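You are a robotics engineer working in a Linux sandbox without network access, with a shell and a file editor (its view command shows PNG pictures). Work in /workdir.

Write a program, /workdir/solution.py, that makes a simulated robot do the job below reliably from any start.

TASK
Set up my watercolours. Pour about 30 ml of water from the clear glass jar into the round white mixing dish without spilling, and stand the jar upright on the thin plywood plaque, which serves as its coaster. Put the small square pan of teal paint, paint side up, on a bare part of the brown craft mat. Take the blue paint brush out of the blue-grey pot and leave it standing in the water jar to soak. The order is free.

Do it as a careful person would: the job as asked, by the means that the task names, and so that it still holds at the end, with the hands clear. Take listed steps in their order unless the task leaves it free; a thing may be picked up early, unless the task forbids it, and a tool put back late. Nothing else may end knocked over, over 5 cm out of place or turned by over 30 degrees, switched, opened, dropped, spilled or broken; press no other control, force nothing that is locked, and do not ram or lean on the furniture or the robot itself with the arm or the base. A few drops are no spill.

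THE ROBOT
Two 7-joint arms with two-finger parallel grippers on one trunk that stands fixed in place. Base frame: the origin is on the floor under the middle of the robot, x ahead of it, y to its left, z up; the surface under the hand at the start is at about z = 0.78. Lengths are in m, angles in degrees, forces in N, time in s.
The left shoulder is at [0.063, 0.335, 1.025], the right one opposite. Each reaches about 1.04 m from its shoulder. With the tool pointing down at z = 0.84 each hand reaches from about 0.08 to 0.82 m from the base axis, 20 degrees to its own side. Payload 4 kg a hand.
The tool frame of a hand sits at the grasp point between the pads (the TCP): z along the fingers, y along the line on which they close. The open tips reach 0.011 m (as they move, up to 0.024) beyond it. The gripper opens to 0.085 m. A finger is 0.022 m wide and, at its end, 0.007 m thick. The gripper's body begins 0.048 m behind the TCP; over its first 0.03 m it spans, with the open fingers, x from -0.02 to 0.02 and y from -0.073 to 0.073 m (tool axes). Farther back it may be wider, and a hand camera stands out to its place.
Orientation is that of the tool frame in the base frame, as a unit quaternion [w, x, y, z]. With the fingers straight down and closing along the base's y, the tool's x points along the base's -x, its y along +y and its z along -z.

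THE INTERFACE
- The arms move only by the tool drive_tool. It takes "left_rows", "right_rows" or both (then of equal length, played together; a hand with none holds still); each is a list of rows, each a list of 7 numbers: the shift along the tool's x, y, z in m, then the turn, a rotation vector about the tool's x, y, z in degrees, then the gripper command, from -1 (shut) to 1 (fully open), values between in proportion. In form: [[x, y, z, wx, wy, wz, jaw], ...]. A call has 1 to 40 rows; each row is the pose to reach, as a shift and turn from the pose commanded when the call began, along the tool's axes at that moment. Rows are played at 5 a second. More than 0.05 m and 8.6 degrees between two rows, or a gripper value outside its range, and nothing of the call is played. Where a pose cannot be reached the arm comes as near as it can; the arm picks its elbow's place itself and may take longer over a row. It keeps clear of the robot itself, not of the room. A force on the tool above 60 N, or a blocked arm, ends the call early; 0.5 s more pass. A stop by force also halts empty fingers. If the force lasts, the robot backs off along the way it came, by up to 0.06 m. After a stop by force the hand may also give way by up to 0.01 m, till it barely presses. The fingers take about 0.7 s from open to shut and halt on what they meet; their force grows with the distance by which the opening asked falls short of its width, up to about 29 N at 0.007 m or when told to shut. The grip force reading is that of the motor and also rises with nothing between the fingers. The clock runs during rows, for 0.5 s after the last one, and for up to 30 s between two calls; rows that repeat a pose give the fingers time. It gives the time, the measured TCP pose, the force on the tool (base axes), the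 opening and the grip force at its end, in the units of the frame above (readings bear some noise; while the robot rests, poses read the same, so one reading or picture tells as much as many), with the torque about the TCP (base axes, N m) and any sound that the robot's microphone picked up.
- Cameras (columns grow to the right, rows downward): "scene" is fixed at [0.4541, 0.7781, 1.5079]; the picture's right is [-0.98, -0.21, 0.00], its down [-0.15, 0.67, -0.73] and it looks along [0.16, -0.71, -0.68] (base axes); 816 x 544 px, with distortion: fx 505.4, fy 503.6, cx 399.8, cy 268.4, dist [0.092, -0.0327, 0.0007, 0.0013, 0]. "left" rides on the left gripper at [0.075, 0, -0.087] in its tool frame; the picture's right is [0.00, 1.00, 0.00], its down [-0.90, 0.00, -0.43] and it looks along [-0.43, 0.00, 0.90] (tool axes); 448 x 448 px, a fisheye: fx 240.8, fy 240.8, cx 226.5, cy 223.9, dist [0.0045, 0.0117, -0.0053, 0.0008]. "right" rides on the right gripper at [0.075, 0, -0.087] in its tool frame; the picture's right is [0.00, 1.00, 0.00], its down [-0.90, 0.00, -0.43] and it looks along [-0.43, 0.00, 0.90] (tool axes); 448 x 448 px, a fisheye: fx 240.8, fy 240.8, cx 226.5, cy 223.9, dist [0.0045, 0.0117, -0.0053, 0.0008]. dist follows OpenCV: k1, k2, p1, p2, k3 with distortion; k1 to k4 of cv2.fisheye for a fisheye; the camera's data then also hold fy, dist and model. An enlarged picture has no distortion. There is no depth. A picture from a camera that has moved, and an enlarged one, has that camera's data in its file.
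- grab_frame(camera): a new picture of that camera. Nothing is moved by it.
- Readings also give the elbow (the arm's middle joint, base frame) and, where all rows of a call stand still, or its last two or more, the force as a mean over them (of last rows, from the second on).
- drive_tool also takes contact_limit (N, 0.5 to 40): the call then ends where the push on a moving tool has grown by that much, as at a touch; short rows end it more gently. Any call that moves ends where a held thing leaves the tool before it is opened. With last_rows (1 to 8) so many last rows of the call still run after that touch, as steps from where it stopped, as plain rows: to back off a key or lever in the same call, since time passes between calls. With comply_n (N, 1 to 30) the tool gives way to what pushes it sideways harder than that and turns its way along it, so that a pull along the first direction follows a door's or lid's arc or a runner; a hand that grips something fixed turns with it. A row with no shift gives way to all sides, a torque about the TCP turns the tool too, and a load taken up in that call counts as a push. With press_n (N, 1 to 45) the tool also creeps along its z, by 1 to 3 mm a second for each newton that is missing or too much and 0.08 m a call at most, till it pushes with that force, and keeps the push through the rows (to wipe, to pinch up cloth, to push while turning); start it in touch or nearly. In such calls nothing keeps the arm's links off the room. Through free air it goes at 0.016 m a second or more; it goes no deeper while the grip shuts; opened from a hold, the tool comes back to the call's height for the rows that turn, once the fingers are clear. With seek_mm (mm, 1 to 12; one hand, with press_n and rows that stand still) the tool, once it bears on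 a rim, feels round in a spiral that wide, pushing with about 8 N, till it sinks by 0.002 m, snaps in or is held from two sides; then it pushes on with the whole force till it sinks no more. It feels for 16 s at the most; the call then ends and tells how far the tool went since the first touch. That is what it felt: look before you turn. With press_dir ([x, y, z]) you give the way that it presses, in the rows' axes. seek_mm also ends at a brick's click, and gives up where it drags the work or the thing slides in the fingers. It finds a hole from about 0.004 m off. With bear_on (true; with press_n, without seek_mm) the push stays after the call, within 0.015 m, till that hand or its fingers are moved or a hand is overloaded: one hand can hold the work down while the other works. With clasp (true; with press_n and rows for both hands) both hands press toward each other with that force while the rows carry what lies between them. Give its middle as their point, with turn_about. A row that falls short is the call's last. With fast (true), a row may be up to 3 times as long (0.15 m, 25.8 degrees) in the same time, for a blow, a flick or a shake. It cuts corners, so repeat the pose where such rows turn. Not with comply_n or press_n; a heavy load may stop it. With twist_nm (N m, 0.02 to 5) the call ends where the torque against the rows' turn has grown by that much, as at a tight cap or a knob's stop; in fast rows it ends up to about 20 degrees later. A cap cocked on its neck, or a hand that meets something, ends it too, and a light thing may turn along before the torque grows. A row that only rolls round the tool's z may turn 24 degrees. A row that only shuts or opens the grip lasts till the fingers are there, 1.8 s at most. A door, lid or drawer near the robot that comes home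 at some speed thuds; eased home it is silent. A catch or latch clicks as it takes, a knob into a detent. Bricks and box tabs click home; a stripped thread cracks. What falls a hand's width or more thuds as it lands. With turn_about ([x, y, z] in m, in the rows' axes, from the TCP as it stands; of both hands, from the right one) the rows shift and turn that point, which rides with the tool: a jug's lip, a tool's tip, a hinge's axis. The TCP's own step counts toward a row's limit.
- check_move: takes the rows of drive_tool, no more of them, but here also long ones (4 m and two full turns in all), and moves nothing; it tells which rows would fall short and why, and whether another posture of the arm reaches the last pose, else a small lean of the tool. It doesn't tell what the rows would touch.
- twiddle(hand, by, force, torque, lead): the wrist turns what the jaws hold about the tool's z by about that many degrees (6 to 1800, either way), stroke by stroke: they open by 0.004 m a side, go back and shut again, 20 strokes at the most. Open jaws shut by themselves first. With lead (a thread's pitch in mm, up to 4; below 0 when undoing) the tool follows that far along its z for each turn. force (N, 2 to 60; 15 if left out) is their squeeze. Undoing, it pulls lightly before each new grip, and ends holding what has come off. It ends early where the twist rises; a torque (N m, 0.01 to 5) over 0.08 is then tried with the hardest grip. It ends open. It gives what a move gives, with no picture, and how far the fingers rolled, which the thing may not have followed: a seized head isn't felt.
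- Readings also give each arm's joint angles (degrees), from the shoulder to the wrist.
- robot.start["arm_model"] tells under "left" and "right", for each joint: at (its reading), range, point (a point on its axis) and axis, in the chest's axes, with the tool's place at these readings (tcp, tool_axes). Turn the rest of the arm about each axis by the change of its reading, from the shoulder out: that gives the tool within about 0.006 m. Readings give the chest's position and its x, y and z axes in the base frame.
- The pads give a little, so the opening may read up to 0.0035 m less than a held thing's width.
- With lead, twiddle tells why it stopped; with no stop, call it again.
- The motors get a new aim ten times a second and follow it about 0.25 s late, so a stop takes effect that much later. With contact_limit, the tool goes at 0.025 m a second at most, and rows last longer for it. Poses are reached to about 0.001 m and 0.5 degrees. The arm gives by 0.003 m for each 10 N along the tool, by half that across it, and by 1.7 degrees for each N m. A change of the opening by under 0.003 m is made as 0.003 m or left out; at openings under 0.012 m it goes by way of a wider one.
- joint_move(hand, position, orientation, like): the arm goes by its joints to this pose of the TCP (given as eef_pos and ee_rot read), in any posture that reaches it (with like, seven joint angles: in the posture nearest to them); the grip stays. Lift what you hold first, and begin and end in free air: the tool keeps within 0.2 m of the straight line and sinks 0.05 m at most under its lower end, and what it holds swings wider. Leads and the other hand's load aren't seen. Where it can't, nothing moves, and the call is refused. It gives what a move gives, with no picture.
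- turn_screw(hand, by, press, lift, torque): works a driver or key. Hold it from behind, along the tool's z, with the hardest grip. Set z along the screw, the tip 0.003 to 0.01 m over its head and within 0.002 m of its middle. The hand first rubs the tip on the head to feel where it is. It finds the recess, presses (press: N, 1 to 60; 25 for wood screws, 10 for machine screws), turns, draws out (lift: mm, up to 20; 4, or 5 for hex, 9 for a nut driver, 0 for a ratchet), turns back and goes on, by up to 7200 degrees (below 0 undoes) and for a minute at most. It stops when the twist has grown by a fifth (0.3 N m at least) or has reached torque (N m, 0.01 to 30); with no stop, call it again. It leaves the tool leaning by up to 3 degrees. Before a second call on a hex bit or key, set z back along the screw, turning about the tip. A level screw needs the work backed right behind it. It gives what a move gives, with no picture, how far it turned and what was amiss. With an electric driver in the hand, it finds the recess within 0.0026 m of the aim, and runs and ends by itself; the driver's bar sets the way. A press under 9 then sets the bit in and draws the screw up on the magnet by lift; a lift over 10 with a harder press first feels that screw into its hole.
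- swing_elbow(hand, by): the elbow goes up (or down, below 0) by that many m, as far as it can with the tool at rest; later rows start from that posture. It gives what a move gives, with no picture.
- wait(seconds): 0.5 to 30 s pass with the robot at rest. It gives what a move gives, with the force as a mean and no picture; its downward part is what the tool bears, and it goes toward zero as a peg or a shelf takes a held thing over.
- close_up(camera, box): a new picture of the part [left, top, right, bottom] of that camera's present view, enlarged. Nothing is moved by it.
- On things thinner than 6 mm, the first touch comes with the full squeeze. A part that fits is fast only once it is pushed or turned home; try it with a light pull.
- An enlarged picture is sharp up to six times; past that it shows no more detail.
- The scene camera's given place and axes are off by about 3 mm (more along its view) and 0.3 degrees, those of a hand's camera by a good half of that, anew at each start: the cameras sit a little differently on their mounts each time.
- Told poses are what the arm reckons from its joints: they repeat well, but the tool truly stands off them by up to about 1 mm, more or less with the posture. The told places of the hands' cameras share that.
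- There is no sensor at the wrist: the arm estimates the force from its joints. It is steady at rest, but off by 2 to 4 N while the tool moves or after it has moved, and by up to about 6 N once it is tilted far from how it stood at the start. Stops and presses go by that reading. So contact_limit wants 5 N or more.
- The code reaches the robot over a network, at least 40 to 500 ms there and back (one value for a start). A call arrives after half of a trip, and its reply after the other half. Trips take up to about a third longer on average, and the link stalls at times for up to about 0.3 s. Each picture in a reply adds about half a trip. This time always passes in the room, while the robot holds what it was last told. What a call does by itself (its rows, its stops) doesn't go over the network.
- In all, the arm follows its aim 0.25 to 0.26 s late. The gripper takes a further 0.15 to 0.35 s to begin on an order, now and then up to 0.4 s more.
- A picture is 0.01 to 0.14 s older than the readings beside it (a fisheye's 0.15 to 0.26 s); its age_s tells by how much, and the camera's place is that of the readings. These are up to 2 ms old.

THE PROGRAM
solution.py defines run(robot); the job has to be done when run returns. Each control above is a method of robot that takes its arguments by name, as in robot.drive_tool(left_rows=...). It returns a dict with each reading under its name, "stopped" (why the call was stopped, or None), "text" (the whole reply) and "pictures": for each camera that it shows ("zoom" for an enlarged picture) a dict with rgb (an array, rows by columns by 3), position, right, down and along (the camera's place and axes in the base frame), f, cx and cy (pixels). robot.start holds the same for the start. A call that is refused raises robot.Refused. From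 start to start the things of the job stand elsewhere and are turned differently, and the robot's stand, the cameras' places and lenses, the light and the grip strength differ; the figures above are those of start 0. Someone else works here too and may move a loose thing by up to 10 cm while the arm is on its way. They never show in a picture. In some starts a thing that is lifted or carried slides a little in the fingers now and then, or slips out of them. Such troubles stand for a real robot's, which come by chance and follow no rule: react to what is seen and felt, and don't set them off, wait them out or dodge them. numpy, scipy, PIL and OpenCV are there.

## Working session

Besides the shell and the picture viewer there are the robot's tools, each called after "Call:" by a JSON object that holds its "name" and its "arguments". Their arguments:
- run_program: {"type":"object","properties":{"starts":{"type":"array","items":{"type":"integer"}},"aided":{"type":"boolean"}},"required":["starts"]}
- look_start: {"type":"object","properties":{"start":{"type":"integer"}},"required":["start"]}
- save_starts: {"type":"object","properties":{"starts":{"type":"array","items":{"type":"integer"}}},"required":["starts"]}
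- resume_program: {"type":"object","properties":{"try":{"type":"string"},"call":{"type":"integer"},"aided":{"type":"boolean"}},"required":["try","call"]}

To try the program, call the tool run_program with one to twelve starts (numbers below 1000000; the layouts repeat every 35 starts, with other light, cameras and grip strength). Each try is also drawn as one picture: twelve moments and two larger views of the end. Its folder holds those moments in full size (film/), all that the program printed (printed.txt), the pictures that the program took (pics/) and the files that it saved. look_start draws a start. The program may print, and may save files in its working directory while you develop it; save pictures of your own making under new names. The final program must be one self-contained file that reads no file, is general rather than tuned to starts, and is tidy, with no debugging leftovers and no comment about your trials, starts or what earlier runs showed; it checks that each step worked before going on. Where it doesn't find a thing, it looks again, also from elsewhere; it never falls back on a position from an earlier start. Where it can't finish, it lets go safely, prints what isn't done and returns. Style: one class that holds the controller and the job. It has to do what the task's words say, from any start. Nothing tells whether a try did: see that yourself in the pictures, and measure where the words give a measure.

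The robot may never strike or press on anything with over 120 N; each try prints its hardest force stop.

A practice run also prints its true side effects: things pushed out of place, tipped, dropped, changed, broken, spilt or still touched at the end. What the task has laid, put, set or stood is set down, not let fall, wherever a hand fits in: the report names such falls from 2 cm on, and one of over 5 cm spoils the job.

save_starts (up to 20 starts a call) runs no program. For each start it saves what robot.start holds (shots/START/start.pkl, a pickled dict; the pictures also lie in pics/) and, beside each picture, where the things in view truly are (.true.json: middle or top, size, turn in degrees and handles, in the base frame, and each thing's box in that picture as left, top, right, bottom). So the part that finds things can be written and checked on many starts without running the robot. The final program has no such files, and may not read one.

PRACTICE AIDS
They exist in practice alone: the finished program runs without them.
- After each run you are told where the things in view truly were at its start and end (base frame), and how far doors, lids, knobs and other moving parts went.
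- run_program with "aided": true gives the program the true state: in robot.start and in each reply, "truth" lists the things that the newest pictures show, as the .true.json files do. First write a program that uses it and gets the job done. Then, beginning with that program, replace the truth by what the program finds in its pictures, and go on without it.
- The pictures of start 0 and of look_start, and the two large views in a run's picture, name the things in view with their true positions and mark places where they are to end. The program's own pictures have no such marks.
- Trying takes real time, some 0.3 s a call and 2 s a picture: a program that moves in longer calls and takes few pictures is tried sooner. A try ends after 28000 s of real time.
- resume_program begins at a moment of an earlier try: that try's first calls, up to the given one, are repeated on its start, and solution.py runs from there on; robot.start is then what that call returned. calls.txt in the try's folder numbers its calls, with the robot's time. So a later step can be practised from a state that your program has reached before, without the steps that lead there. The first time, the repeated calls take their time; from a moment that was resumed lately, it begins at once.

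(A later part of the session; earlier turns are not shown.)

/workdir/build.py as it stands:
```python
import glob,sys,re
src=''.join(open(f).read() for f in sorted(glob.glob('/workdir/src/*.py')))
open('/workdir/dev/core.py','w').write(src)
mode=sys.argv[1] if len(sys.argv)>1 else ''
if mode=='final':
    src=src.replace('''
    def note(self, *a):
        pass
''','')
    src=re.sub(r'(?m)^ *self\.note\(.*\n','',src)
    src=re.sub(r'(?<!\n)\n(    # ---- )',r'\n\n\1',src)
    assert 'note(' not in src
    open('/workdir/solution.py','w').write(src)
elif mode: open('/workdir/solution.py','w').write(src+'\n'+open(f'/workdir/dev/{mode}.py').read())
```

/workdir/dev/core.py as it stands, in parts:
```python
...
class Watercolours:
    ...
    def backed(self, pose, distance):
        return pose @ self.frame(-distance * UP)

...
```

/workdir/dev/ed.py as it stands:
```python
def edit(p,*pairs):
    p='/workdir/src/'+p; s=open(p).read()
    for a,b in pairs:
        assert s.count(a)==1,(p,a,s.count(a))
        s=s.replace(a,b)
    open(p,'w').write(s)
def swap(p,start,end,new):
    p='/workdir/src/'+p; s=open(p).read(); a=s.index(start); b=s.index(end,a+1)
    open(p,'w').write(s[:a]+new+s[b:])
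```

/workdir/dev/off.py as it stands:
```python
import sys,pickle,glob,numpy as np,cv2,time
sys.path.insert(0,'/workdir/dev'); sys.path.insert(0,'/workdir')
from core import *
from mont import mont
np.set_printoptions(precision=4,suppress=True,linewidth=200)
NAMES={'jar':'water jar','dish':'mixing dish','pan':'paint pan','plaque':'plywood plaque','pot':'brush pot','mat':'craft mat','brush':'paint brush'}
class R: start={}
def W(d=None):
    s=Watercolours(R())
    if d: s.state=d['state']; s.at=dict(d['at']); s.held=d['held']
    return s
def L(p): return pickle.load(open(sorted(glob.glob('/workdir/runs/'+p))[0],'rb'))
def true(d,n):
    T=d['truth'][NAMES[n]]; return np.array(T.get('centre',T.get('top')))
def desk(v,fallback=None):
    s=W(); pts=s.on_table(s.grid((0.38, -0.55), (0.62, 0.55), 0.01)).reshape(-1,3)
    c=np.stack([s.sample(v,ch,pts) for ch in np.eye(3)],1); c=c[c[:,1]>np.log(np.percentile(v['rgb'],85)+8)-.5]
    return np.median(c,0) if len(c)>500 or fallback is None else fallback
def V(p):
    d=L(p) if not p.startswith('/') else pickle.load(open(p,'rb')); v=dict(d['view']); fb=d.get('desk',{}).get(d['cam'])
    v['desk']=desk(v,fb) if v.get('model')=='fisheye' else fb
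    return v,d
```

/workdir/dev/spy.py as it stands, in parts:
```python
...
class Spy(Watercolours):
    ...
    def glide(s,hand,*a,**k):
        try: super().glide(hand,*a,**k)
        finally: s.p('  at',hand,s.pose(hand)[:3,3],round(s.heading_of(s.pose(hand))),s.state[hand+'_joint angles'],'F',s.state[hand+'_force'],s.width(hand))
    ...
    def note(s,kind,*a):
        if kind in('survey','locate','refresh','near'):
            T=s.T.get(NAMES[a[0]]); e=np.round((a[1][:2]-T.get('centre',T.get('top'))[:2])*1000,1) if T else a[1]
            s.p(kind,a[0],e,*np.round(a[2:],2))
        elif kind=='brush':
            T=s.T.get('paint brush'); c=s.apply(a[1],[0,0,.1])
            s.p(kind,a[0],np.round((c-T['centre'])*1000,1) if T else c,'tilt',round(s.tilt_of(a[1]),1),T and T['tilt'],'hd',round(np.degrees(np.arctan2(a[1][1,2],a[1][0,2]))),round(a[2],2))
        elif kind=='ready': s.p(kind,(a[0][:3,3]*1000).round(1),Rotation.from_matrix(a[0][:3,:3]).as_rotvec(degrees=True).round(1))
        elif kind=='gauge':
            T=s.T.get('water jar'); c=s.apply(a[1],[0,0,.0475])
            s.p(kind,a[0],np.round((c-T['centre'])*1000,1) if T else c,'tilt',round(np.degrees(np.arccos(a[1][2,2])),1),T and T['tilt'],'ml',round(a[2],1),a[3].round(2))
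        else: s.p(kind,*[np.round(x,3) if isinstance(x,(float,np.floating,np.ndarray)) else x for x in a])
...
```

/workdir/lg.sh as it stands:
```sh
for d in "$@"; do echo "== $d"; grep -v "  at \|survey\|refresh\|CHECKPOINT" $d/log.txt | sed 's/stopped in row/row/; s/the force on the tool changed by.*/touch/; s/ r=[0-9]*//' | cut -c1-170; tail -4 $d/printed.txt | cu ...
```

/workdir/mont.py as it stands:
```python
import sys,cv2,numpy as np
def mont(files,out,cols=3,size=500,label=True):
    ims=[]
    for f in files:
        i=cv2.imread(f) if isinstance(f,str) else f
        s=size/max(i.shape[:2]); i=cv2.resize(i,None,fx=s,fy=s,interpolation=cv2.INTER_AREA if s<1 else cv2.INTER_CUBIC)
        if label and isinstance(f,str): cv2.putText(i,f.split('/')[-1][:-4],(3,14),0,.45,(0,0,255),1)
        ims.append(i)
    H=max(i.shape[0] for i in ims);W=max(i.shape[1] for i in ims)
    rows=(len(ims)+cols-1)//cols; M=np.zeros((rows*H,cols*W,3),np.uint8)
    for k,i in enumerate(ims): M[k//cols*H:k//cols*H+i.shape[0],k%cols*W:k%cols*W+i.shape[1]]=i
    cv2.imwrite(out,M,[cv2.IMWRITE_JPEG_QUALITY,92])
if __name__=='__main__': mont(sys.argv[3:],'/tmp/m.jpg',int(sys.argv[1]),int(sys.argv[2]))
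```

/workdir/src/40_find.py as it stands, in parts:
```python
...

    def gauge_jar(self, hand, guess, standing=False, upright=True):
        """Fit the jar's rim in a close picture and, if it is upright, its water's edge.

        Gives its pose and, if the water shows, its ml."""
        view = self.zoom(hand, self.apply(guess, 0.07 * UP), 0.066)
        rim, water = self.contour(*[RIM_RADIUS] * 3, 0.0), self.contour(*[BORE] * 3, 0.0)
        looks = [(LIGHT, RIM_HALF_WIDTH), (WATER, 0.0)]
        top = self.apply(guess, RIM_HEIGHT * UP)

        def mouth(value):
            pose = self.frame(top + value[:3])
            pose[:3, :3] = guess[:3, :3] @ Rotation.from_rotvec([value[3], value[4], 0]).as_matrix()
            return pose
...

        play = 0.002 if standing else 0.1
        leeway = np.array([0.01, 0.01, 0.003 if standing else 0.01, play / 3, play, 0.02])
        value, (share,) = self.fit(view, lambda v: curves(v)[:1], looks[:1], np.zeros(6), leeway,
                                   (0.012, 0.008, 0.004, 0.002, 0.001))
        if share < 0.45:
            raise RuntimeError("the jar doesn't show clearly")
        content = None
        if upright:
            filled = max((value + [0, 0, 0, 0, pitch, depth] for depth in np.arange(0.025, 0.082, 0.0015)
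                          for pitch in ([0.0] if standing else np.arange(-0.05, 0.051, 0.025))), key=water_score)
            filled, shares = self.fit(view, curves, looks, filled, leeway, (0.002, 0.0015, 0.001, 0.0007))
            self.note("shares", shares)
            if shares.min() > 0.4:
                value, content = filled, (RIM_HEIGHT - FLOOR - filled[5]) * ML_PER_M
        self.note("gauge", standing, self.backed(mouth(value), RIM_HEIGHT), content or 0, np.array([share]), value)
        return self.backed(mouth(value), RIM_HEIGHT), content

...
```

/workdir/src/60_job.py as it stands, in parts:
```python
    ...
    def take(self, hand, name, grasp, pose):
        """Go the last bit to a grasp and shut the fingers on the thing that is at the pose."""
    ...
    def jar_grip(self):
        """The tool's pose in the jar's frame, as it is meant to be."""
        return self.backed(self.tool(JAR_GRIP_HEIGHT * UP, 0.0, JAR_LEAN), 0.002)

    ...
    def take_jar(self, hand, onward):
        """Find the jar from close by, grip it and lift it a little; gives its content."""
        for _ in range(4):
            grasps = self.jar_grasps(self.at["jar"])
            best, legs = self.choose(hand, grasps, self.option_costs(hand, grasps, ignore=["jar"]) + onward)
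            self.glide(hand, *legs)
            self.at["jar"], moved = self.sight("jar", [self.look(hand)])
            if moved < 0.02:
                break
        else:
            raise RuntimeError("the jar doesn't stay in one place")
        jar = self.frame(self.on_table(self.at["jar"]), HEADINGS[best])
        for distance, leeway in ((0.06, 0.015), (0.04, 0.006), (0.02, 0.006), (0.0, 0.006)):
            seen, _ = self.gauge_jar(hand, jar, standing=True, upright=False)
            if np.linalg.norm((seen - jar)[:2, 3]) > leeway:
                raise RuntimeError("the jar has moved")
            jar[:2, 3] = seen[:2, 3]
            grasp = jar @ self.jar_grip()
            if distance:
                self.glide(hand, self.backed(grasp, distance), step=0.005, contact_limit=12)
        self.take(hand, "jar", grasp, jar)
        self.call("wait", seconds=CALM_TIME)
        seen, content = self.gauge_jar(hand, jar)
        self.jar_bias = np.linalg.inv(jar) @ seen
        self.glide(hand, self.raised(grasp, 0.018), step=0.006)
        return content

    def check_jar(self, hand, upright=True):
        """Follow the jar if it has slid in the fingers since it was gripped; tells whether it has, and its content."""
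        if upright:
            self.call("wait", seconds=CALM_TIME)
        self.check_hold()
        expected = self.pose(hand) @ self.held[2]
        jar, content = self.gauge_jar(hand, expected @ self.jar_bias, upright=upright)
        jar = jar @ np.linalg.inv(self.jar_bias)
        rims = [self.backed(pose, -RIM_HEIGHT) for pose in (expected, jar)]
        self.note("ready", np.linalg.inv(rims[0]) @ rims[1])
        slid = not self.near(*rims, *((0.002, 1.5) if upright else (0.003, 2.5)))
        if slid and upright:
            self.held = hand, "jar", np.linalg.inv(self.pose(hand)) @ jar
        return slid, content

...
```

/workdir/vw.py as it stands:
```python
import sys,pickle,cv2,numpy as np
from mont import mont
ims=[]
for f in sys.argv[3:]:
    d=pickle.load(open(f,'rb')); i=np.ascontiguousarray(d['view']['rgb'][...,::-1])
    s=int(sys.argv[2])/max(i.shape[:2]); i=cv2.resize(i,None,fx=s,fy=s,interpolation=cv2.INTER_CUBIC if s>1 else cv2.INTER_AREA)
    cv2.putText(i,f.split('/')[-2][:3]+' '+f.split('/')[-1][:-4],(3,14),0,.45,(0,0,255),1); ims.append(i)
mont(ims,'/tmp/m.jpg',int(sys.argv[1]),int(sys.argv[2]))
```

```bash
cd /workdir; cat > /tmp/p.py <<'EOF'
from ed import *
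edit('40_find.py',
('def gauge_jar(self, hand, guess, standing=False, upright=True):','def gauge_jar(self, hand, guess, standing=False, level=False):'),
('''        """Fit the jar's rim in a close picture and, if it is upright, its water's edge.

        Gives its pose and, if the water shows, its ml."""
''','''        """Fit the jar's rim in a close picture; gives its pose and, if its level is wanted and shows, its ml."""
'''),
('''        if upright:
            filled''','''        if level:
            filled'''),
('for pitch in ([0.0] if standing else np.arange(-0.05, 0.051, 0.025))), key','for pitch in np.arange(-0.05, 0.051, 0.025)), key'))
swap('60_job.py','''        for distance, leeway in ((0.06''','''        self.take(hand, "jar", grasp, jar)''','''        jar[:2, 3] = self.gauge_jar(hand, jar, standing=True)[0][:2, 3]
        for distance in (0.06, 0.04, 0.02):
            self.glide(hand, self.backed(jar @ self.jar_grip(), distance), step=0.006, contact_limit=12)
            place = self.gauge_jar(hand, jar, standing=True)[0][:2, 3]
            if np.linalg.norm(place - jar[:2, 3]) > 0.006:
                raise RuntimeError("the jar has moved")
            jar[:2, 3] = place
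        grasp = jar @ self.jar_grip()
''')
edit('60_job.py',
('seen, content = self.gauge_jar(hand, jar)','seen, content = self.gauge_jar(hand, jar, level=True)'),
('expected @ self.jar_bias, upright=upright)','expected @ self.jar_bias, level=upright)'))
EOF
./py /tmp/p.py; python3 build.py full; sed -i "s/elif kind=='ready'/elif kind=='shares': pass\n        elif kind=='ready'/" dev/spy.py; grep -n "def take_jar" -A28 src/60_job.py
```

```text
177:    def take_jar(self, hand, onward):
178-        """Find the jar from close by, grip it and lift it a little; gives its content."""
179-        for _ in range(4):
180-            grasps = self.jar_grasps(self.at["jar"])
181-            best, legs = self.choose(hand, grasps, self.option_costs(hand, grasps, ignore=["jar"]) + onward)
182-            self.glide(hand, *legs)
183-            self.at["jar"], moved = self.sight("jar", [self.look(hand)])
184-            if moved < 0.02:
185-                break
186-        else:
187-            raise RuntimeError("the jar doesn't stay in one place")
188-        jar = self.frame(self.on_table(self.at["jar"]), HEADINGS[best])
189-        jar[:2, 3] = self.gauge_jar(hand, jar, standing=True)[0][:2, 3]
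190-        for distance in (0.06, 0.04, 0.02):
191-            self.glide(hand, self.backed(jar @ self.jar_grip(), distance), step=0.006, contact_limit=12)
192-            place = self.gauge_jar(hand, jar, standing=True)[0][:2, 3]
193-            if np.linalg.norm(place - jar[:2, 3]) > 0.006:
194-                raise RuntimeError("the jar has moved")
195-            jar[:2, 3] = place
196-        grasp = jar @ self.jar_grip()
197-        self.take(hand, "jar", grasp, jar)
198-        self.call("wait", seconds=CALM_TIME)
199-        seen, content = self.gauge_jar(hand, jar, level=True)
200-        self.jar_bias = np.linalg.inv(jar) @ seen
201-        self.glide(hand, self.raised(grasp, 0.018), step=0.006)
202-        return content
203-
204-    def check_jar(self, hand, upright=True):
205-        """Follow the jar if it has slid in the fingers since it was gripped; tells whether it has, and its content."""
```

Call:
{"name": "run_program", "arguments": {"starts": [87,90,93,94,95,96,97,98,99,100], "aided": true}}

```text
start 87: the program ran to its end; ended at 237 s after 127 calls; force stops 0; side effects: none; picture: runs/025_start87/film.png
truly, at the start (base frame, m): water jar middle [0.378, -0.182, 0.827], turned -176.0 degrees; mixing dish middle [0.478, 0.024, 0.793], turned 58.0 degrees; front plaque face top [0.571, -0.149, 0.784], turned 49.0 degrees; paint pan middle [0.458, 0.36, 0.787], turned -155.0 degrees; craft mat top [0.8, 0.33, 0.78], turned -90.0 degrees; paint brush middle [0.693, -0.133, 0.88], turned -90.0 degrees; water jar top [0.378, -0.182, 0.786], turned -176.0 degrees; plywood plaque middle [0.571, -0.149, 0.782], turned 46.0 degrees; brush pot middle [0.693, -0.108, 0.832], turned -90.0 degrees; ink bottle cap middle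 [0.668, 0.072, 0.829], turned -140.0 degrees; ink bottle middle [0.668, 0.072, 0.806], turned -140.0 degrees; screw handle middle [0.805, -0.406, 1.001], turned to 0.0 degrees (shut 0.0, open 360.0)
truly, at the end (base frame, m): water jar middle [0.573, -0.15, 0.831], turned -146.0 degrees; mixing dish middle [0.478, 0.024, 0.793], turned 58.0 degrees; front plaque face top [0.571, -0.149, 0.784], turned 49.0 degrees; paint pan middle [0.681, 0.492, 0.788], turned 180.0 degrees; craft mat top [0.8, 0.33, 0.78], turned -90.0 degrees; paint brush middle [0.581, -0.172, 0.878], turned -103.0 degrees; water jar top [0.573, -0.15, 0.79], turned -146.0 degrees; plywood plaque middle [0.571, -0.149, 0.782], turned 46.0 degrees; ink bottle cap middle [0.668, 0.072, 0.829], turned -140.0 degrees; brush pot middle [0.693, -0.108, 0.832], turned -90.0 degrees
truly, parts that move: screw handle turns from 0 (shut) to 360 (open) degrees: 0 at the start, 0 to 0 on the way, 0 at the end; embossing folder turns from 0 (shut) to 97 (open) degrees: -0 at the start, -0 to -0 on the way, -0 at the end; press carriage slides from 0 (shut) to 265 (open) mm: -0 at the start, -0 to -0 on the way, -0 at the end; press platen slides from 0 (shut) to 41 (open) mm: 0 at the start, 0 to 0 on the way, 0 at the end
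Done; 30 ml went into the dish.

start 90: the program ran to its end; ended at 352 s after 205 calls; force stops 0; side effects: none; picture: runs/025_start90/film.png
truly, at the start (base frame, m): water jar middle [0.338, 0.194, 0.827], turned 1.0 degrees; mixing dish middle [0.346, 0.023, 0.793], turned 94.0 degrees; front plaque face top [0.35, -0.096, 0.784], turned 62.0 degrees; paint pan middle [0.302, 0.32, 0.787], turned -78.0 degrees; craft mat top [0.75, 0.33, 0.78], turned -90.0 degrees; paint brush middle [0.643, -0.134, 0.88], turned -90.0 degrees; water jar top [0.338, 0.194, 0.786], turned 1.0 degrees; brush pot middle [0.643, -0.108, 0.832], turned -90.0 degrees; plywood plaque middle [0.35, -0.096, 0.782], turned 59.0 degrees; ink bottle cap middle [0.618, 0.071, 0.829], turned -140.0 degrees; ink bottle middle [0.618, 0.071, 0.806], turned -140.0 degrees; screw handle middle [0.755, -0.406, 1.001], turned to 0.0 degrees (shut 0.0, open 360.0); press platen middle [0.755, -0.39, 0.859], slid to 0.0 (shut 0.0, open 0.041); marker middle [0.713, 0.079, 0.787], turned -73.0 degrees; white journal card middle [0.731, 0.359, 0.781], its own corners [[0.632, 0.433, 0.781], [0.626, 0.294, 0.781], [0.829, 0.285, 0.781], [0.835, 0.424, 0.781]], 100% lying open; burnisher middle [0.668, 0.605, 0.783], turned -3.0 degrees
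truly, at the end (base frame, m): water jar middle [0.354, -0.091, 0.831], turned 9.0 degrees; mixing dish middle [0.346, 0.023, 0.793], turned 94.0 degrees; front plaque face top [0.35, -0.096, 0.784], turned 62.0 degrees; paint pan middle [0.762, 0.491, 0.788], turned -91.0 degrees; craft mat top [0.75, 0.33, 0.78], turned -90.0 degrees; paint brush middle [0.36, -0.113, 0.878], turned -112.0 degrees; water jar top [0.354, -0.091, 0.79], turned 9.0 degrees; plywood plaque middle [0.35, -0.096, 0.782], turned 59.0 degrees; ink bottle cap middle [0.618, 0.071, 0.829], turned -140.0 degrees; brush pot middle [0.643, -0.108, 0.832], turned -90.0 degrees; screw handle middle [0.755, -0.406, 1.001], turned to 0.0 degrees (shut 0.0, open 360.0); ink bottle middle [0.618, 0.071, 0.806], turned -140.0 degrees
truly, parts that move: screw handle turns from 0 (shut) to 360 (open) degrees: 0 at the start, 0 to 0 on the way, 0 at the end; press platen slides from 0 (shut) to 41 (open) mm: 0 at the start, 0 to 0 on the way, 0 at the end; embossing folder turns from 0 (shut) to 97 (open) degrees: -0 at the start, -0 to -0 on the way, -0 at the end; press carriage slides from 0 (shut) to 265 (open) mm: -0 at the start, -0 to -0 on the way, -0 at the end
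Trouble: the left hand was stopped: stopped in row 21 (left hand): the held thing left the tool; the commanded pose is now the measured one.
Trouble: the left hand was stopped: stopped in row 8 (left hand): the held thing left the tool; the commanded pose is now the measured one.
Trouble: the left hand was stopped: stopped in row 15 (left hand): the held thing left the tool; the commanded pose is now the measured one.
Trouble: no clear way for the left hand.
Trouble: no clear way for the left hand.
Trouble: no clear way for the left hand.
Not done: the paint pan is not on the mat.

start 93: the program ran to its end; ended at 420 s after 234 calls; force stops 0; side effects: none; picture: runs/025_start93/film.png
truly, at the start (base frame, m): water jar middle [0.548, 0.061, 0.827], turned -62.0 degrees; mixing dish middle [0.497, 0.323, 0.793], turned 115.0 degrees; front plaque face top [0.435, -0.178, 0.784], turned -86.0 degrees; paint pan middle [0.39, 0.363, 0.787], turned -19.0 degrees; craft mat top [0.8, 0.28, 0.78], turned -90.0 degrees; paint brush middle [0.693, -0.184, 0.88], turned -90.0 degrees; water jar top [0.548, 0.061, 0.786], turned -62.0 degrees; plywood plaque middle [0.435, -0.178, 0.782], turned -89.0 degrees; ink bottle cap middle [0.668, 0.021, 0.829], turned -140.0 degrees; brush pot middle [0.693, -0.158, 0.832], turned -90.0 degrees; ink bottle middle [0.668, 0.021, 0.806], turned -140.0 degrees; white journal card middle [0.781, 0.309, 0.781], its own corners [[0.682, 0.383, 0.781], [0.676, 0.244, 0.781], [0.879, 0.235, 0.781], [0.885, 0.374, 0.781]], 100% lying open; dictionary page middle [0.807, 0.202, 0.781], its own corners [[0.697, 0.265, 0.781], [0.718, 0.111, 0.783], [0.917, 0.14, 0.783], [0.897, 0.292, 0.781]], 100% lying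 open; marker middle [0.763, 0.029, 0.787], turned -73.0 degrees
truly, at the end (base frame, m): water jar middle [0.436, -0.177, 0.831], turned -120.0 degrees; mixing dish middle [0.497, 0.323, 0.793], turned 115.0 degrees; front plaque face top [0.435, -0.178, 0.784], turned -86.0 degrees; paint pan middle [0.687, 0.445, 0.788], turned 0.0 degrees; craft mat top [0.8, 0.28, 0.78], turned -90.0 degrees; paint brush middle [0.443, -0.199, 0.878], turned -116.0 degrees; water jar top [0.436, -0.177, 0.79], turned -120.0 degrees; plywood plaque middle [0.435, -0.178, 0.782], turned -89.0 degrees; brush pot middle [0.693, -0.158, 0.832], turned -90.0 degrees; ink bottle cap middle [0.668, 0.021, 0.829], turned -140.0 degrees
truly, parts that move: screw handle turns from 0 (shut) to 360 (open) degrees: 0 at the start, 0 to 0 on the way, 0 at the end; embossing folder turns from 0 (shut) to 97 (open) degrees: -0 at the start, -0 to -0 on the way, -0 at the end; press carriage slides from 0 (shut) to 265 (open) mm: -0 at the start, -0 to -0 on the way, -0 at the end; press crank turns from 0 (shut) to 360 (open) degrees: -0 at the start, -0 to -0 on the way, -0 at the end; press platen slides from 0 (shut) to 41 (open) mm: 0 at the start, 0 to 0 on the way, 0 at the end
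Trouble: the jar has slid too far in the fingers to pour from.
Trouble: can't find the jar.
Trouble: the jar has slid too far in the fingers to pour from.
Done; 29 ml went into the dish.

start 94: the program ran to its end; ended at 269 s after 140 calls; force stops 0; side effects: none; picture: runs/025_start94/film.png
truly, at the start (base frame, m): water jar middle [0.327, -0.123, 0.827], turned -105.0 degrees; mixing dish middle [0.436, 0.207, 0.793], turned -113.0 degrees; front plaque face top [0.36, -0.413, 0.784], turned -42.0 degrees; paint pan middle [0.364, 0.357, 0.787], turned 72.0 degrees; craft mat top [0.75, 0.28, 0.78], turned -90.0 degrees; paint brush middle [0.643, -0.184, 0.88], turned -90.0 degrees; water jar top [0.327, -0.123, 0.786], turned -105.0 degrees; brush pot middle [0.643, -0.158, 0.832], turned -90.0 degrees; plywood plaque middle [0.36, -0.413, 0.782], turned -45.0 degrees; ink bottle cap middle [0.618, 0.021, 0.829], turned -140.0 degrees; screw handle middle [0.755, -0.456, 1.001], turned to 0.0 degrees (shut 0.0, open 360.0); ink bottle middle [0.618, 0.021, 0.806], turned -140.0 degrees
truly, at the end (base frame, m): water jar middle [0.363, -0.412, 0.831], turned -85.0 degrees; mixing dish middle [0.436, 0.207, 0.793], turned -113.0 degrees; front plaque face top [0.36, -0.413, 0.784], turned -42.0 degrees; paint pan middle [0.679, 0.443, 0.788], turned 90.0 degrees; craft mat top [0.75, 0.28, 0.78], turned -90.0 degrees; paint brush middle [0.346, -0.428, 0.878], turned -154.0 degrees; water jar top [0.363, -0.412, 0.79], turned -85.0 degrees; brush pot middle [0.643, -0.158, 0.832], turned -90.0 degrees; ink bottle cap middle [0.618, 0.021, 0.829], turned -140.0 degrees; plywood plaque middle [0.36, -0.413, 0.782],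 turned -45.0 degrees; ink bottle middle [0.618, 0.021, 0.806], turned -140.0 degrees
truly, parts that move: screw handle turns from 0 (shut) to 360 (open) degrees: 0 at the start, 0 to 0 on the way, 0 at the end; embossing folder turns from 0 (shut) to 97 (open) degrees: -0 at the start, -0 to -0 on the way, -0 at the end; press carriage slides from 0 (shut) to 265 (open) mm: -0 at the start, -0 to -0 on the way, -0 at the end; press platen slides from 0 (shut) to 41 (open) mm: 0 at the start, 0 to 0 on the way, 0 at the end
Done; 29 ml went into the dish.

start 95: the program ran to its end; ended at 251 s after 127 calls; force stops 0; side effects: none; picture: runs/025_start95/film.png
truly, at the start (base frame, m): water jar middle [0.556, -0.018, 0.827], turned 60.0 degrees; mixing dish middle [0.385, 0.18, 0.793], turned 153.0 degrees; front plaque face top [0.568, -0.287, 0.784], turned 116.0 degrees; paint pan middle [0.502, 0.465, 0.787], turned -179.0 degrees; craft mat top [0.8, 0.28, 0.78], turned -90.0 degrees; paint brush middle [0.693, -0.184, 0.88], turned -90.0 degrees; water jar top [0.556, -0.018, 0.786], turned 60.0 degrees; plywood plaque middle [0.568, -0.287, 0.782], turned 113.0 degrees; brush pot middle [0.693, -0.158, 0.832], turned -90.0 degrees; ink bottle cap middle [0.668, 0.021, 0.829], turned -140.0 degrees; ink bottle middle [0.668, 0.021, 0.806], turned -140.0 degrees
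truly, at the end (base frame, m): water jar middle [0.571, -0.284, 0.831], turned 59.0 degrees; mixing dish middle [0.385, 0.18, 0.793], turned 153.0 degrees; front plaque face top [0.569, -0.288, 0.784], turned 116.0 degrees; paint pan middle [0.689, 0.445, 0.788], turned 180.0 degrees; craft mat top [0.8, 0.28, 0.78], turned -90.0 degrees; paint brush middle [0.56, -0.304, 0.878], turned -140.0 degrees; water jar top [0.571, -0.284, 0.79], turned 59.0 degrees; plywood plaque middle [0.569, -0.288, 0.782], turned 113.0 degrees; brush pot middle [0.693, -0.158, 0.832], turned -90.0 degrees; ink bottle cap middle [0.668, 0.021, 0.829], turned -140.0 degrees
truly, parts that move: screw handle turns from 0 (shut) to 360 (open) degrees: 0 at the start, 0 to 0 on the way, 0 at the end; embossing folder turns from 0 (shut) to 97 (open) degrees: -0 at the start, -0 to -0 on the way, -0 at the end; press carriage slides from 0 (shut) to 265 (open) mm: -0 at the start, -0 to -0 on the way, -0 at the end; press crank turns from 0 (shut) to 360 (open) degrees: -0 at the start, -0 to -0 on the way, -0 at the end; press platen slides from 0 (shut) to 41 (open) mm: 0 at the start, 0 to 0 on the way, 0 at the end
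Done; 30 ml went into the dish.

start 96: the program ran to its end; ended at 268 s after 127 calls; force stops 0; side effects: none; picture: runs/025_start96/film.png
truly, at the start (base frame, m): water jar middle [0.382, 0.044, 0.827], turned 2.0 degrees; mixing dish middle [0.524, 0.01, 0.793], turned -14.0 degrees; front plaque face top [0.43, -0.172, 0.784], turned -48.0 degrees; paint pan middle [0.368, 0.434, 0.787], turned 2.0 degrees; craft mat top [0.8, 0.28, 0.78], turned -90.0 degrees; paint brush middle [0.693, -0.183, 0.88], turned -90.0 degrees; water jar top [0.382, 0.044, 0.786], turned 2.0 degrees; plywood plaque middle [0.43, -0.172, 0.782], turned -51.0 degrees; brush pot middle [0.693, -0.158, 0.832], turned -90.0 degrees; ink bottle cap middle [0.668, 0.022, 0.829], turned -140.0 degrees; ink bottle middle [0.668, 0.022, 0.806], turned -140.0 degrees
truly, at the end (base frame, m): water jar middle [0.43, -0.177, 0.831], turned 18.0 degrees; mixing dish middle [0.524, 0.01, 0.793], turned -14.0 degrees; front plaque face top [0.43, -0.171, 0.784], turned -48.0 degrees; paint pan middle [0.688, 0.443, 0.788], turned -1.0 degrees; craft mat top [0.8, 0.28, 0.78], turned -90.0 degrees; paint brush middle [0.418, -0.196, 0.878], turned -124.0 degrees; water jar top [0.43, -0.177, 0.79], turned 18.0 degrees; plywood plaque middle [0.43, -0.171, 0.782], turned -51.0 degrees; brush pot middle [0.693, -0.158, 0.832], turned -90.0 degrees; ink bottle cap middle [0.668, 0.022, 0.829], turned -140.0 degrees
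truly, parts that move: screw handle turns from 0 (shut) to 360 (open) degrees: 0 at the start, 0 to 0 on the way, 0 at the end; embossing folder turns from 0 (shut) to 97 (open) degrees: -0 at the start, -0 to -0 on the way, -0 at the end; press carriage slides from 0 (shut) to 265 (open) mm: -0 at the start, -0 to -0 on the way, -0 at the end; press platen slides from 0 (shut) to 41 (open) mm: 0 at the start, 0 to 0 on the way, 0 at the end
Done; 30 ml went into the dish.

start 97: the program ran to its end; ended at 277 s after 151 calls; force stops 0; side effects: none; picture: runs/025_start97/film.png
truly, at the start (base frame, m): water jar middle [0.406, -0.153, 0.827], turned -124.0 degrees; mixing dish middle [0.516, -0.033, 0.793], turned 165.0 degrees; front plaque face top [0.359, -0.316, 0.784], turned 107.0 degrees; paint pan middle [0.371, 0.157, 0.787], turned -38.0 degrees; craft mat top [0.75, 0.23, 0.78], turned -90.0 degrees; paint brush middle [0.643, -0.234, 0.88], turned -90.0 degrees; water jar top [0.406, -0.153, 0.786], turned -124.0 degrees; ink bottle cap middle [0.618, -0.029, 0.829], turned -140.0 degrees; ink bottle middle [0.618, -0.029, 0.806], turned -140.0 degrees; plywood plaque middle [0.359, -0.316, 0.782], turned 104.0 degrees; marker middle [0.713, -0.021, 0.787], turned -73.0 degrees; brush pot middle [0.643, -0.208, 0.832], turned -90.0 degrees; cream card panel middle [0.771, 0.09, 0.781], its own corners [[0.674, 0.102, 0.781], [0.725, 0.003, 0.781], [0.869, 0.078, 0.781], [0.818, 0.176, 0.781]], 100% lying open; marker cap middle [0.77, -0.003, 0.787], turned -73.0 degrees; dictionary page middle [0.757, 0.152, 0.781], its own corners [[0.647, 0.215, 0.781], [0.668, 0.061, 0.783], [0.867, 0.09, 0.783], [0.847, 0.242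, 0.781]], 100% lying open; screw handle middle [0.755, -0.506, 1.001], turned to 0.0 degrees (shut 0.0, open 360.0)
truly, at the end (base frame, m): water jar middle [0.36, -0.316, 0.831], turned -116.0 degrees; mixing dish middle [0.516, -0.033, 0.793], turned 165.0 degrees; front plaque face top [0.359, -0.316, 0.784], turned 107.0 degrees; paint pan middle [0.676, 0.396, 0.788], turned 0.0 degrees; craft mat top [0.75, 0.23, 0.78], turned -90.0 degrees; paint brush middle [0.351, -0.337, 0.878], turned -116.0 degrees; water jar top [0.36, -0.316, 0.79], turned -116.0 degrees; plywood plaque middle [0.359, -0.316, 0.782], turned 104.0 degrees; brush pot middle [0.643, -0.208, 0.832], turned -90.0 degrees; ink bottle cap middle [0.618, -0.029, 0.829], turned -140.0 degrees; ink bottle middle [0.618, -0.029, 0.806], turned -140.0 degrees
truly, parts that move: screw handle turns from 0 (shut) to 360 (open) degrees: 0 at the start, 0 to 0 on the way, 0 at the end; press platen slides from 0 (shut) to 41 (open) mm: 0 at the start, 0 to 0 on the way, 0 at the end; embossing folder turns from 0 (shut) to 97 (open) degrees: -0 at the start, -0 to -0 on the way, -0 at the end; press carriage slides from 0 (shut) to 265 (open) mm: -0 at the start, -0 to -0 on the way, -0 at the end
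Done; 44 ml went into the dish.

start 98: the program ran to its end; ended at 316 s after 174 calls; force stops 0; side effects: none; picture: runs/025_start98/film.png
truly, at the start (base frame, m): water jar middle [0.512, -0.122, 0.827], turned 84.0 degrees; mixing dish middle [0.401, 0.073, 0.793], turned -169.0 degrees; front plaque face top [0.34, -0.262, 0.784], turned 5.0 degrees; paint pan middle [0.466, 0.381, 0.787], turned 11.0 degrees; craft mat top [0.75, 0.23, 0.78], turned -90.0 degrees; paint brush middle [0.643, -0.234, 0.88], turned -90.0 degrees; water jar top [0.512, -0.122, 0.786], turned 84.0 degrees; plywood plaque middle [0.34, -0.262, 0.782], turned 2.0 degrees; ink bottle cap middle [0.618, -0.029, 0.829], turned -140.0 degrees; ink bottle middle [0.618, -0.029, 0.806], turned -140.0 degrees; brush pot middle [0.643, -0.208, 0.832], turned -90.0 degrees; white journal card middle [0.731, 0.259, 0.781], its own corners [[0.632, 0.333, 0.781], [0.626, 0.194, 0.781], [0.829, 0.185, 0.781], [0.835, 0.324, 0.781]], 100% lying open; marker middle [0.713, -0.021, 0.787], turned -73.0 degrees; dictionary page middle [0.757, 0.152, 0.781], its own corners [[0.647, 0.215, 0.781], [0.668, 0.061, 0.783], [0.867, 0.09, 0.783], [0.847, 0.242, 0.781]], 100% lying open; cream card panel middle [0.771, 0.09, 0.781], its own corners [[0.674, 0.102, 0.781], [0.725, 0.003, 0.781], [0.869, 0.078, 0.781], [0.818, 0.176, 0.781]], 100% lying open
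truly, at the end (base frame, m): water jar middle [0.345, -0.26, 0.831], turned 42.0 degrees; mixing dish middle [0.401, 0.073, 0.793], turned -169.0 degrees; front plaque face top [0.34, -0.263, 0.784], turned 5.0 degrees; paint pan middle [0.679, 0.396, 0.788], turned -2.0 degrees; craft mat top [0.75, 0.23, 0.78], turned -90.0 degrees; paint brush middle [0.342, -0.283, 0.878], turned -106.0 degrees; water jar top [0.345, -0.26, 0.79], turned 42.0 degrees; plywood plaque middle [0.34, -0.263, 0.782], turned 2.0 degrees; brush pot middle [0.643, -0.208, 0.832], turned -90.0 degrees; ink bottle cap middle [0.618, -0.029, 0.829], turned -140.0 degrees; ink bottle middle [0.618, -0.029, 0.806], turned -140.0 degrees
truly, parts that move: screw handle turns from 0 (shut) to 360 (open) degrees: 0 at the start, 0 to 0 on the way, 0 at the end; embossing folder turns from 0 (shut) to 97 (open) degrees: -0 at the start, -0 to -0 on the way, -0 at the end; press carriage slides from 0 (shut) to 265 (open) mm: -0 at the start, -0 to -0 on the way, -0 at the end; press platen slides from 0 (shut) to 41 (open) mm: 0 at the start, 0 to 0 on the way, 0 at the end
Trouble: the jar has slid too far in the fingers to pour from.
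Done; 31 ml went into the dish.

start 99: the program ran to its end; ended at 269 s after 127 calls; force stops 0; side effects: none; picture: runs/025_start99/film.png
truly, at the start (base frame, m): water jar middle [0.405, -0.207, 0.827], turned 178.0 degrees; mixing dish middle [0.402, -0.063, 0.793], turned 6.0 degrees; front plaque face top [0.499, -0.309, 0.784], turned -167.0 degrees; paint pan middle [0.406, 0.346, 0.787], turned -45.0 degrees; craft mat top [0.8, 0.28, 0.78], turned -90.0 degrees; paint brush middle [0.693, -0.184, 0.88], turned -90.0 degrees; water jar top [0.405, -0.207, 0.786], turned 178.0 degrees; plywood plaque middle [0.499, -0.309, 0.782], turned -170.0 degrees; ink bottle cap middle [0.668, 0.021, 0.829], turned -140.0 degrees; ink bottle middle [0.668, 0.021, 0.806], turned -140.0 degrees; brush pot middle [0.693, -0.158, 0.832], turned -90.0 degrees; marker middle [0.763, 0.029, 0.787], turned -73.0 degrees
truly, at the end (base frame, m): water jar middle [0.504, -0.309, 0.831], turned -173.0 degrees; mixing dish middle [0.402, -0.063, 0.793], turned 6.0 degrees; front plaque face top [0.499, -0.309, 0.784], turned -167.0 degrees; paint pan middle [0.68, 0.444, 0.788], turned -90.0 degrees; craft mat top [0.8, 0.28, 0.78], turned -90.0 degrees; paint brush middle [0.501, -0.332, 0.878], turned -133.0 degrees; water jar top [0.504, -0.309, 0.79], turned -173.0 degrees; plywood plaque middle [0.499, -0.309, 0.782], turned -170.0 degrees; brush pot middle [0.693, -0.158, 0.832], turned -90.0 degrees; ink bottle cap middle [0.668, 0.021, 0.829], turned -140.0 degrees
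truly, parts that move: screw handle turns from 0 (shut) to 360 (open) degrees: 0 at the start, 0 to 0 on the way, 0 at the end; embossing folder turns from 0 (shut) to 97 (open) degrees: -0 at the start, -0 to -0 on the way, -0 at the end; press carriage slides from 0 (shut) to 265 (open) mm: -0 at the start, -0 to -0 on the way, -0 at the end; press platen slides from 0 (shut) to 41 (open) mm: 0 at the start, 0 to 0 on the way, 0 at the end
Done; 30 ml went into the dish.

start 100: the program ran to its end; ended at 268 s after 131 calls; force stops 0; side effects: none; picture: runs/025_start100/film.png
truly, at the start (base frame, m): water jar middle [0.455, -0.017, 0.827], turned 161.0 degrees; mixing dish middle [0.44, 0.095, 0.793], turned -77.0 degrees; front plaque face top [0.564, -0.264, 0.784], turned 24.0 degrees; paint pan middle [0.557, 0.235, 0.787], turned -70.0 degrees; craft mat top [0.85, 0.33, 0.78], turned -90.0 degrees; paint brush middle [0.743, -0.134, 0.88], turned -90.0 degrees; water jar top [0.455, -0.017, 0.786], turned 161.0 degrees; plywood plaque middle [0.564, -0.264, 0.782], turned 21.0 degrees; ink bottle cap middle [0.718, 0.071, 0.829], turned -140.0 degrees; brush pot middle [0.743, -0.108, 0.832], turned -90.0 degrees; ink bottle middle [0.718, 0.071, 0.806], turned -140.0 degrees
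truly, at the end (base frame, m): water jar middle [0.567, -0.259, 0.831], turned -179.0 degrees; mixing dish middle [0.44, 0.095, 0.793], turned -77.0 degrees; front plaque face top [0.563, -0.264, 0.784], turned 24.0 degrees; paint pan middle [0.72, 0.492, 0.788], turned -90.0 degrees; craft mat top [0.85, 0.33, 0.78], turned -90.0 degrees; paint brush middle [0.568, -0.282, 0.878], turned -138.0 degrees; water jar top [0.567, -0.259, 0.79], turned -179.0 degrees; plywood plaque middle [0.563, -0.264, 0.782], turned 21.0 degrees
truly, parts that move: embossing folder turns from 0 (shut) to 97 (open) degrees: -0 at the start, -0 to -0 on the way, -0 at the end; press carriage slides from 0 (shut) to 265 (open) mm: -0 at the start, -0 to -0 on the way, -0 at the end; press crank turns from 0 (shut) to 360 (open) degrees: -0 at the start, -0 to -0 on the way, -0 at the end; press platen slides from 0 (shut) to 41 (open) mm: 0 at the start, 0 to 0 on the way, 0 at the end; screw handle turns from 0 (shut) to 360 (open) degrees: 0 at the start, 0 to 0 on the way, 0 at the end
Done; 30 ml went into the dish.
```

```bash
cd /workdir; f(){ cat runs/$1/log.txt | grep -v "survey [dmp]\|refresh\|CHECKP\|brush [jp]\|choose\|shares" | sed 's/ r=[0-9]*//; s/ F \[.*\]//; s/\] -\?[0-9]* \[.*\]/]/' | cut -c1-130; }; f 025_start97 | sed -n '/step handle_jar/,/step soak/p' | head -52; echo; f 025_start93 | sed -n '/step handle_jar/,/step soak/p' | grep -v "gauge True\|  at"
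```

```text
[40 t=77] step handle_jar
[43 t=91]   at left [ 0.4043 -0.0687  0.9312] 0.0852
[44 t=91] near jar [ 2.4 -0.6] 1.0
[45 t=91] gauge True [ 1.2 -0.3  1.3] tilt 0.0 0 ml 0 [1.]
[46 t=95]   at left [ 0.4069 -0.1029  0.8833] 0.0852
[47 t=95] gauge True [ 0.9 -0.2  1.5] tilt 0.0 0 ml 0 [1.]
[48 t=98]   at left [ 0.4075 -0.1186  0.8726] 0.0852
[49 t=98] gauge True [ 0.5 -0.4  1.5] tilt 0.0 0 ml 0 [1.]
[50 t=100]   at left [ 0.406  -0.1355  0.86  ] 0.0852
[51 t=100] gauge True [ 0.5 -0.6  1.4] tilt 0.0 0 ml 0 [1.]
[52 t=102]   at left [ 0.4064 -0.1518  0.849 ] 0.0852
[55 t=108] gauge False [ 0.6 -0.7  1.5] tilt 0.6 0 ml 139.2 [1.]
[56 t=110]   at left [ 0.4069 -0.1525  0.8673] 0.0736
[60 t=113]   at left [ 0.4068 -0.1515  0.8701] 0.0736
[61 t=118]   at left [0.5079 0.0666 0.8698] 0.0736
[63 t=121] gauge False [ 1.2 -0.5  0.8] tilt 1.3 1 ml 138.6 [0.99]
[63 t=121] ready [-0.  -0.1 -0.3] [ 0.  -0.6 -0. ]
[64 t=121] near dish [1.2 0.2] 0.93
[64 t=121] locate dish [ 1.7 -0.6] 0.97
[64 t=121] prepour left -85.0 139.249
[65 t=127]   at left [0.514  0.0006 0.8717] 0.0736
[66 t=127] gauge False [ 1.  -1.4  1.4] tilt 54.3 54 ml 0 [0.85]
[66 t=127] ready [-0.7  0.3  0.6] [0.1 0.4 0. ]
[67 t=127] near dish [ 0.3 -2. ] 0.75
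[69 t=135]   at left [0.5091 0.0647 0.8695] 0.072
[71 t=139] gauge False [ 0.6 -0.5  1.1] tilt 7.6 7 ml 132.3 [1.]
[71 t=139] ready [-4.   0.1 -3.1] [-0.  -6.8 -0. ]
[71 t=139] poured left 6.978
[75 t=142]   at left [0.5095 0.0643 0.8724] 0.072
[76 t=145]   at left [0.5259 0.0637 0.8735] 0.072
[78 t=149] gauge False [ 1.3 -0.5  1.1] tilt 1.0 1 ml 130.2 [1.]
[78 t=149] ready [-0.6  0.1  0.2] [ 0.  -0.1  0. ]
[79 t=149] near dish [0.3 0. ] 0.92
[79 t=149] locate dish [ 1.6 -0.8] 0.98
[79 t=149] prepour left -95.0 139.249
[80 t=155]   at left [ 0.5198 -0.0029  0.8708] 0.072
[81 t=155] gauge False [ 0.8 -1.5  2.2] tilt 59.0 57 ml 0 [0.82]
[81 t=155] ready [-0.6 -0.2  1.4] [0.2 1.7 0. ]
[82 t=155] near dish [ 0.2 -0.2] 0.81
[84 t=164]   at left [0.525  0.0635 0.8729] 0.072
[86 t=167] gauge False [ 0.6 -0.7  0.7] tilt 0.5 0 ml 95.6 [1.]
[86 t=167] ready [-0.4  0.1  0.4] [-0.  -0.1 -0. ]
[86 t=167] poured left 43.677
[90 t=174]   at left [ 0.3679 -0.2137  0.8727] 0.072
[91 t=174] gauge False [0.5 1.5 0.9] tilt 0.3 3 ml 0 [0.98]
[91 t=174] ready [-1.4 -0.5 -4.2] [-0.   0.4  0. ]
[93 t=178] gauge False [ 0.7 -0.4  0.7] tilt 3.5 3 ml 98.8 [0.98]
[93 t=178] ready [-2.  -0.4 -4.8] [-0.1 -2.9 -0. ]
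[94 t=180]   at left [ 0.3639 -0.246   0.8731] 0.072
[95 t=180] gauge False [0.6 1.6 0.7] tilt 1.5 5 ml 0 [0.99]
[95 t=180] ready [-0.9  0.8 -4. ] [-0.1  2.3  0. ]
[97 t=184] gauge False [ 0.6 -0.8  0.9] tilt 5.1 5 ml 99.1 [0.99]

[43 t=83] step handle_jar
[47 t=97] near jar [ 2.4 -0.6] 1.0
[58 t=113] gauge False [1.9 0.3 0. ] tilt 0.7 0 ml 140.2 [0.98]
[66 t=128] gauge False [ 16.9 -23.6  17.6] tilt 49.7 0 ml 266.2 [0.62]
[66 t=128] ready [ 13.    1.  -23.2] [  0.2 -48.7   0. ]
[66 t=128] TROUBLE the jar has slid too far in the fingers to pour from
[68 t=130] STOP drive_tool stopped in row 6 (left hand): the held thing left the tool; the commanded pose is now the measured one
[69 t=133] STOP drive_tool stopped in row 8 (left hand): the force on the tool changed by as much as was asked; the commanded pose
[76 t=151] survey jar [156.8 -83.2] 0.18
[82 t=158] survey jar [ 36.8 -53.2] 0.2
[86 t=164] survey jar [-25.2 -53.2] 0.15
[86 t=164] TROUBLE can't find the jar
[90 t=170] survey jar [3. 3.] 0.42
[96 t=177] survey jar [3. 1.] 0.51
[100 t=183] survey jar [3. 3.] 0.93
[100 t=183] step handle_jar
[104 t=194] near jar [2.2 0.2] 1.0
[115 t=210] gauge False [1.7 0.7 0.7] tilt 0.9 0 ml 139.9 [1.]
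[123 t=222] gauge False [ 1.4 -0.1  0.7] tilt 1.5 0 ml 138.0 [0.97]
[123 t=222] ready [  1.6  -0.1 -14.4] [-0.3 -0.5 -0. ]
[123 t=222] TROUBLE the jar has slid too far in the fingers to pour from
[128 t=232] STOP drive_tool stopped in row 16 (left hand): the force on the tool changed by as much as was asked; the commanded po
[128 t=232]   lowered 0.0
[135 t=251] survey jar [4.  2.6] 0.41
[141 t=257] survey jar [4.  2.6] 0.72
[141 t=257] step handle_jar
[145 t=269] near jar [ 3.2 -0.2] 0.97
[156 t=285] gauge False [1.5 0.9 0.1] tilt 0.8 0 ml 139.7 [0.98]
[164 t=297] gauge False [1.7 0.2 0.6] tilt 1.3 0 ml 137.8 [0.97]
[164 t=297] ready [-0.2  0.3 -0.1] [ 0.  -0.4 -0. ]
[165 t=297] near dish [2.1 0.1] 0.94
[165 t=297] locate dish [1.8 0.6] 0.97
[165 t=297] prepour left -60.0 140.159
[167 t=303] gauge False [2.1 1.4 0.3] tilt 54.6 54 ml 0 [0.8]
[167 t=303] ready [-0.2  0.4 -0.4] [0.3 1.1 0. ]
[168 t=303] near dish [2.4 1.2] 0.68
[172 t=315] gauge False [1.5 0.4 0.3] tilt 0.8 0 ml 111.5 [0.98]
[172 t=315] ready [-0.3 -0.3 -0.2] [-0.   0.1 -0. ]
[172 t=315] poured left 28.68
[178 t=325] gauge False [0.8 0.1 0.4] tilt 1.2 0 ml 0 [0.99]
[178 t=325] ready [-1.2 -0.1 -0.3] [-0.3 -0.1 -0. ]
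[180 t=326] gauge False [0.8 0.7 1. ] tilt 1.2 0 ml 0 [1.]
[180 t=326] ready [-0.9 -0.3 -0.2] [-0.3 -0.3 -0. ]
[182 t=328] gauge False [0.9 0.1 0.4] tilt 1.1 0 ml 0 [1.]
[182 t=328] ready [-1.  -0.2 -0.2] [-0.3 -0.2 -0. ]
[187 t=336] gauge False [1.6 0.5 0.3] tilt 1.1 0 ml 110.0 [1.]
[187 t=336] ready [-0.8 -0.5 -0.2] [-0.1 -0.2 -0. ]
[189 t=341] STOP drive_tool stopped in row 15 (left hand): the force on the tool changed by as much as was asked; the commanded po
[189 t=341]   lowered 0.4
[196 t=358] survey jar [0.1 2.2] 0.9
[200 t=358] step soak_brush
```

```bash
cd /workdir; grep -n "  at\|STOP\|choose" runs/025_start93/log.txt | sed 's/ r=[0-9]*//' | cut -c1-170 | sed -n '19,32p'; python3 vw.py 4 330 runs/025_start93/v058* runs/025_start93/v066* runs/025_start93/v123* runs/025_start93/v07[56]* runs/025_start93/v08[12]* runs/025_start93/v089* ; ./py - <<'EOF'
from off import *
for n in (58,66,76):
    d=L(f'025_start93/v{n:03d}*'); print(n,d['truth']['water jar']['centre'],d['truth']['water jar']['tilt'],d['state']['left_eef_pos'],d['state']['left_gripper_width'],d['at'].get('jar'))
EOF
```

```text
57:[51 t=103]   at left [0.5366 0.0945 0.8723] -70 [-36.4, 58.0, -56.3, 116.5, -63.6, 8.5, 137.9] F [0.3, -0.4, 0.3] 0.0849
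59:[53 t=105]   at left [0.5436 0.079  0.8603] -70 [-34.9, 61.9, -58.4, 115.2, -63.6, 4.3, 139.0] F [0.6, -0.4, 0.5] 0.0849
61:[55 t=108]   at left [0.5489 0.0634 0.8491] -70 [-33.2, 65.6, -60.1, 113.9, -63.1, 1.0, 139.3] F [-2.2, -0.7, -0.3] 0.0849
63:[59 t=115]   at left [0.5487 0.0635 0.8663] -70 [-32.5, 61.2, -58.5, 114.0, -63.7, 3.9, 137.0] F [-0.4, -1.8, -3.8] 0.0735
68:[62 t=115] choose left 14 2.565 0.109 True
69:[63 t=118]   at left [0.5483 0.0636 0.8707] -70 [-32.3, 60.1, -58.0, 114.0, -63.8, 4.9, 136.3] F [0.1, -0.9, -3.4] 0.0735
70:[64 t=125]   at left [0.4479 0.4128 0.8719] -61 [-70.4, 46.3, -30.1, 115.8, -44.2, 48.5, 143.2] F [2.6, -0.6, 4.1] 0.0699
74:[67 t=128] choose left 39 1.835 0.693 True
75:[68 t=130] STOP drive_tool stopped in row 6 (left hand): the held thing left the tool; the commanded pose is now the measured one
76:[68 t=130]   at left [0.4483 0.411  0.8991] -60 [-70.2, 42.2, -30.4, 115.2, -43.7, 51.9, 139.2] F [1.2, -1.9, -1.4] 0.0507
77:[69 t=133] STOP drive_tool stopped in row 8 (left hand): the force on the tool changed by as much as was asked; the commanded pose now lies on the row's line, as far a
78:[71 t=137]   at left [0.4166 0.4641 0.9247] -60 [-76.0, 39.7, -27.7, 109.9, -37.7, 62.7, 137.1] F [-1.6, -0.8, -0.1] 0.0852
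100:[102 t=188] choose left 17 2.999 0.0 True
101:[103 t=194]   at left [0.3898 0.5455 0.9317] -45 [-47.3, 38.2, 32.0, 110.8, -60.2, 88.7, 157.8] F [0.7, -3.3, -0.2] 0.0852
58 [0.549, 0.061, 0.828] 0 [0.5485, 0.0632, 0.8495] 0.0735 [0.5504 0.0604 0.    ]
66 [0.459, 0.394, 0.827] 0 [0.4478, 0.4128, 0.8719] 0.0699 [0.5504 0.0604 0.    ]
76 [0.445, 0.483, 0.827] 0 [0.4197, 0.2, 1.1601] 0.0852 [0.4926 0.3366 0.    ]
```

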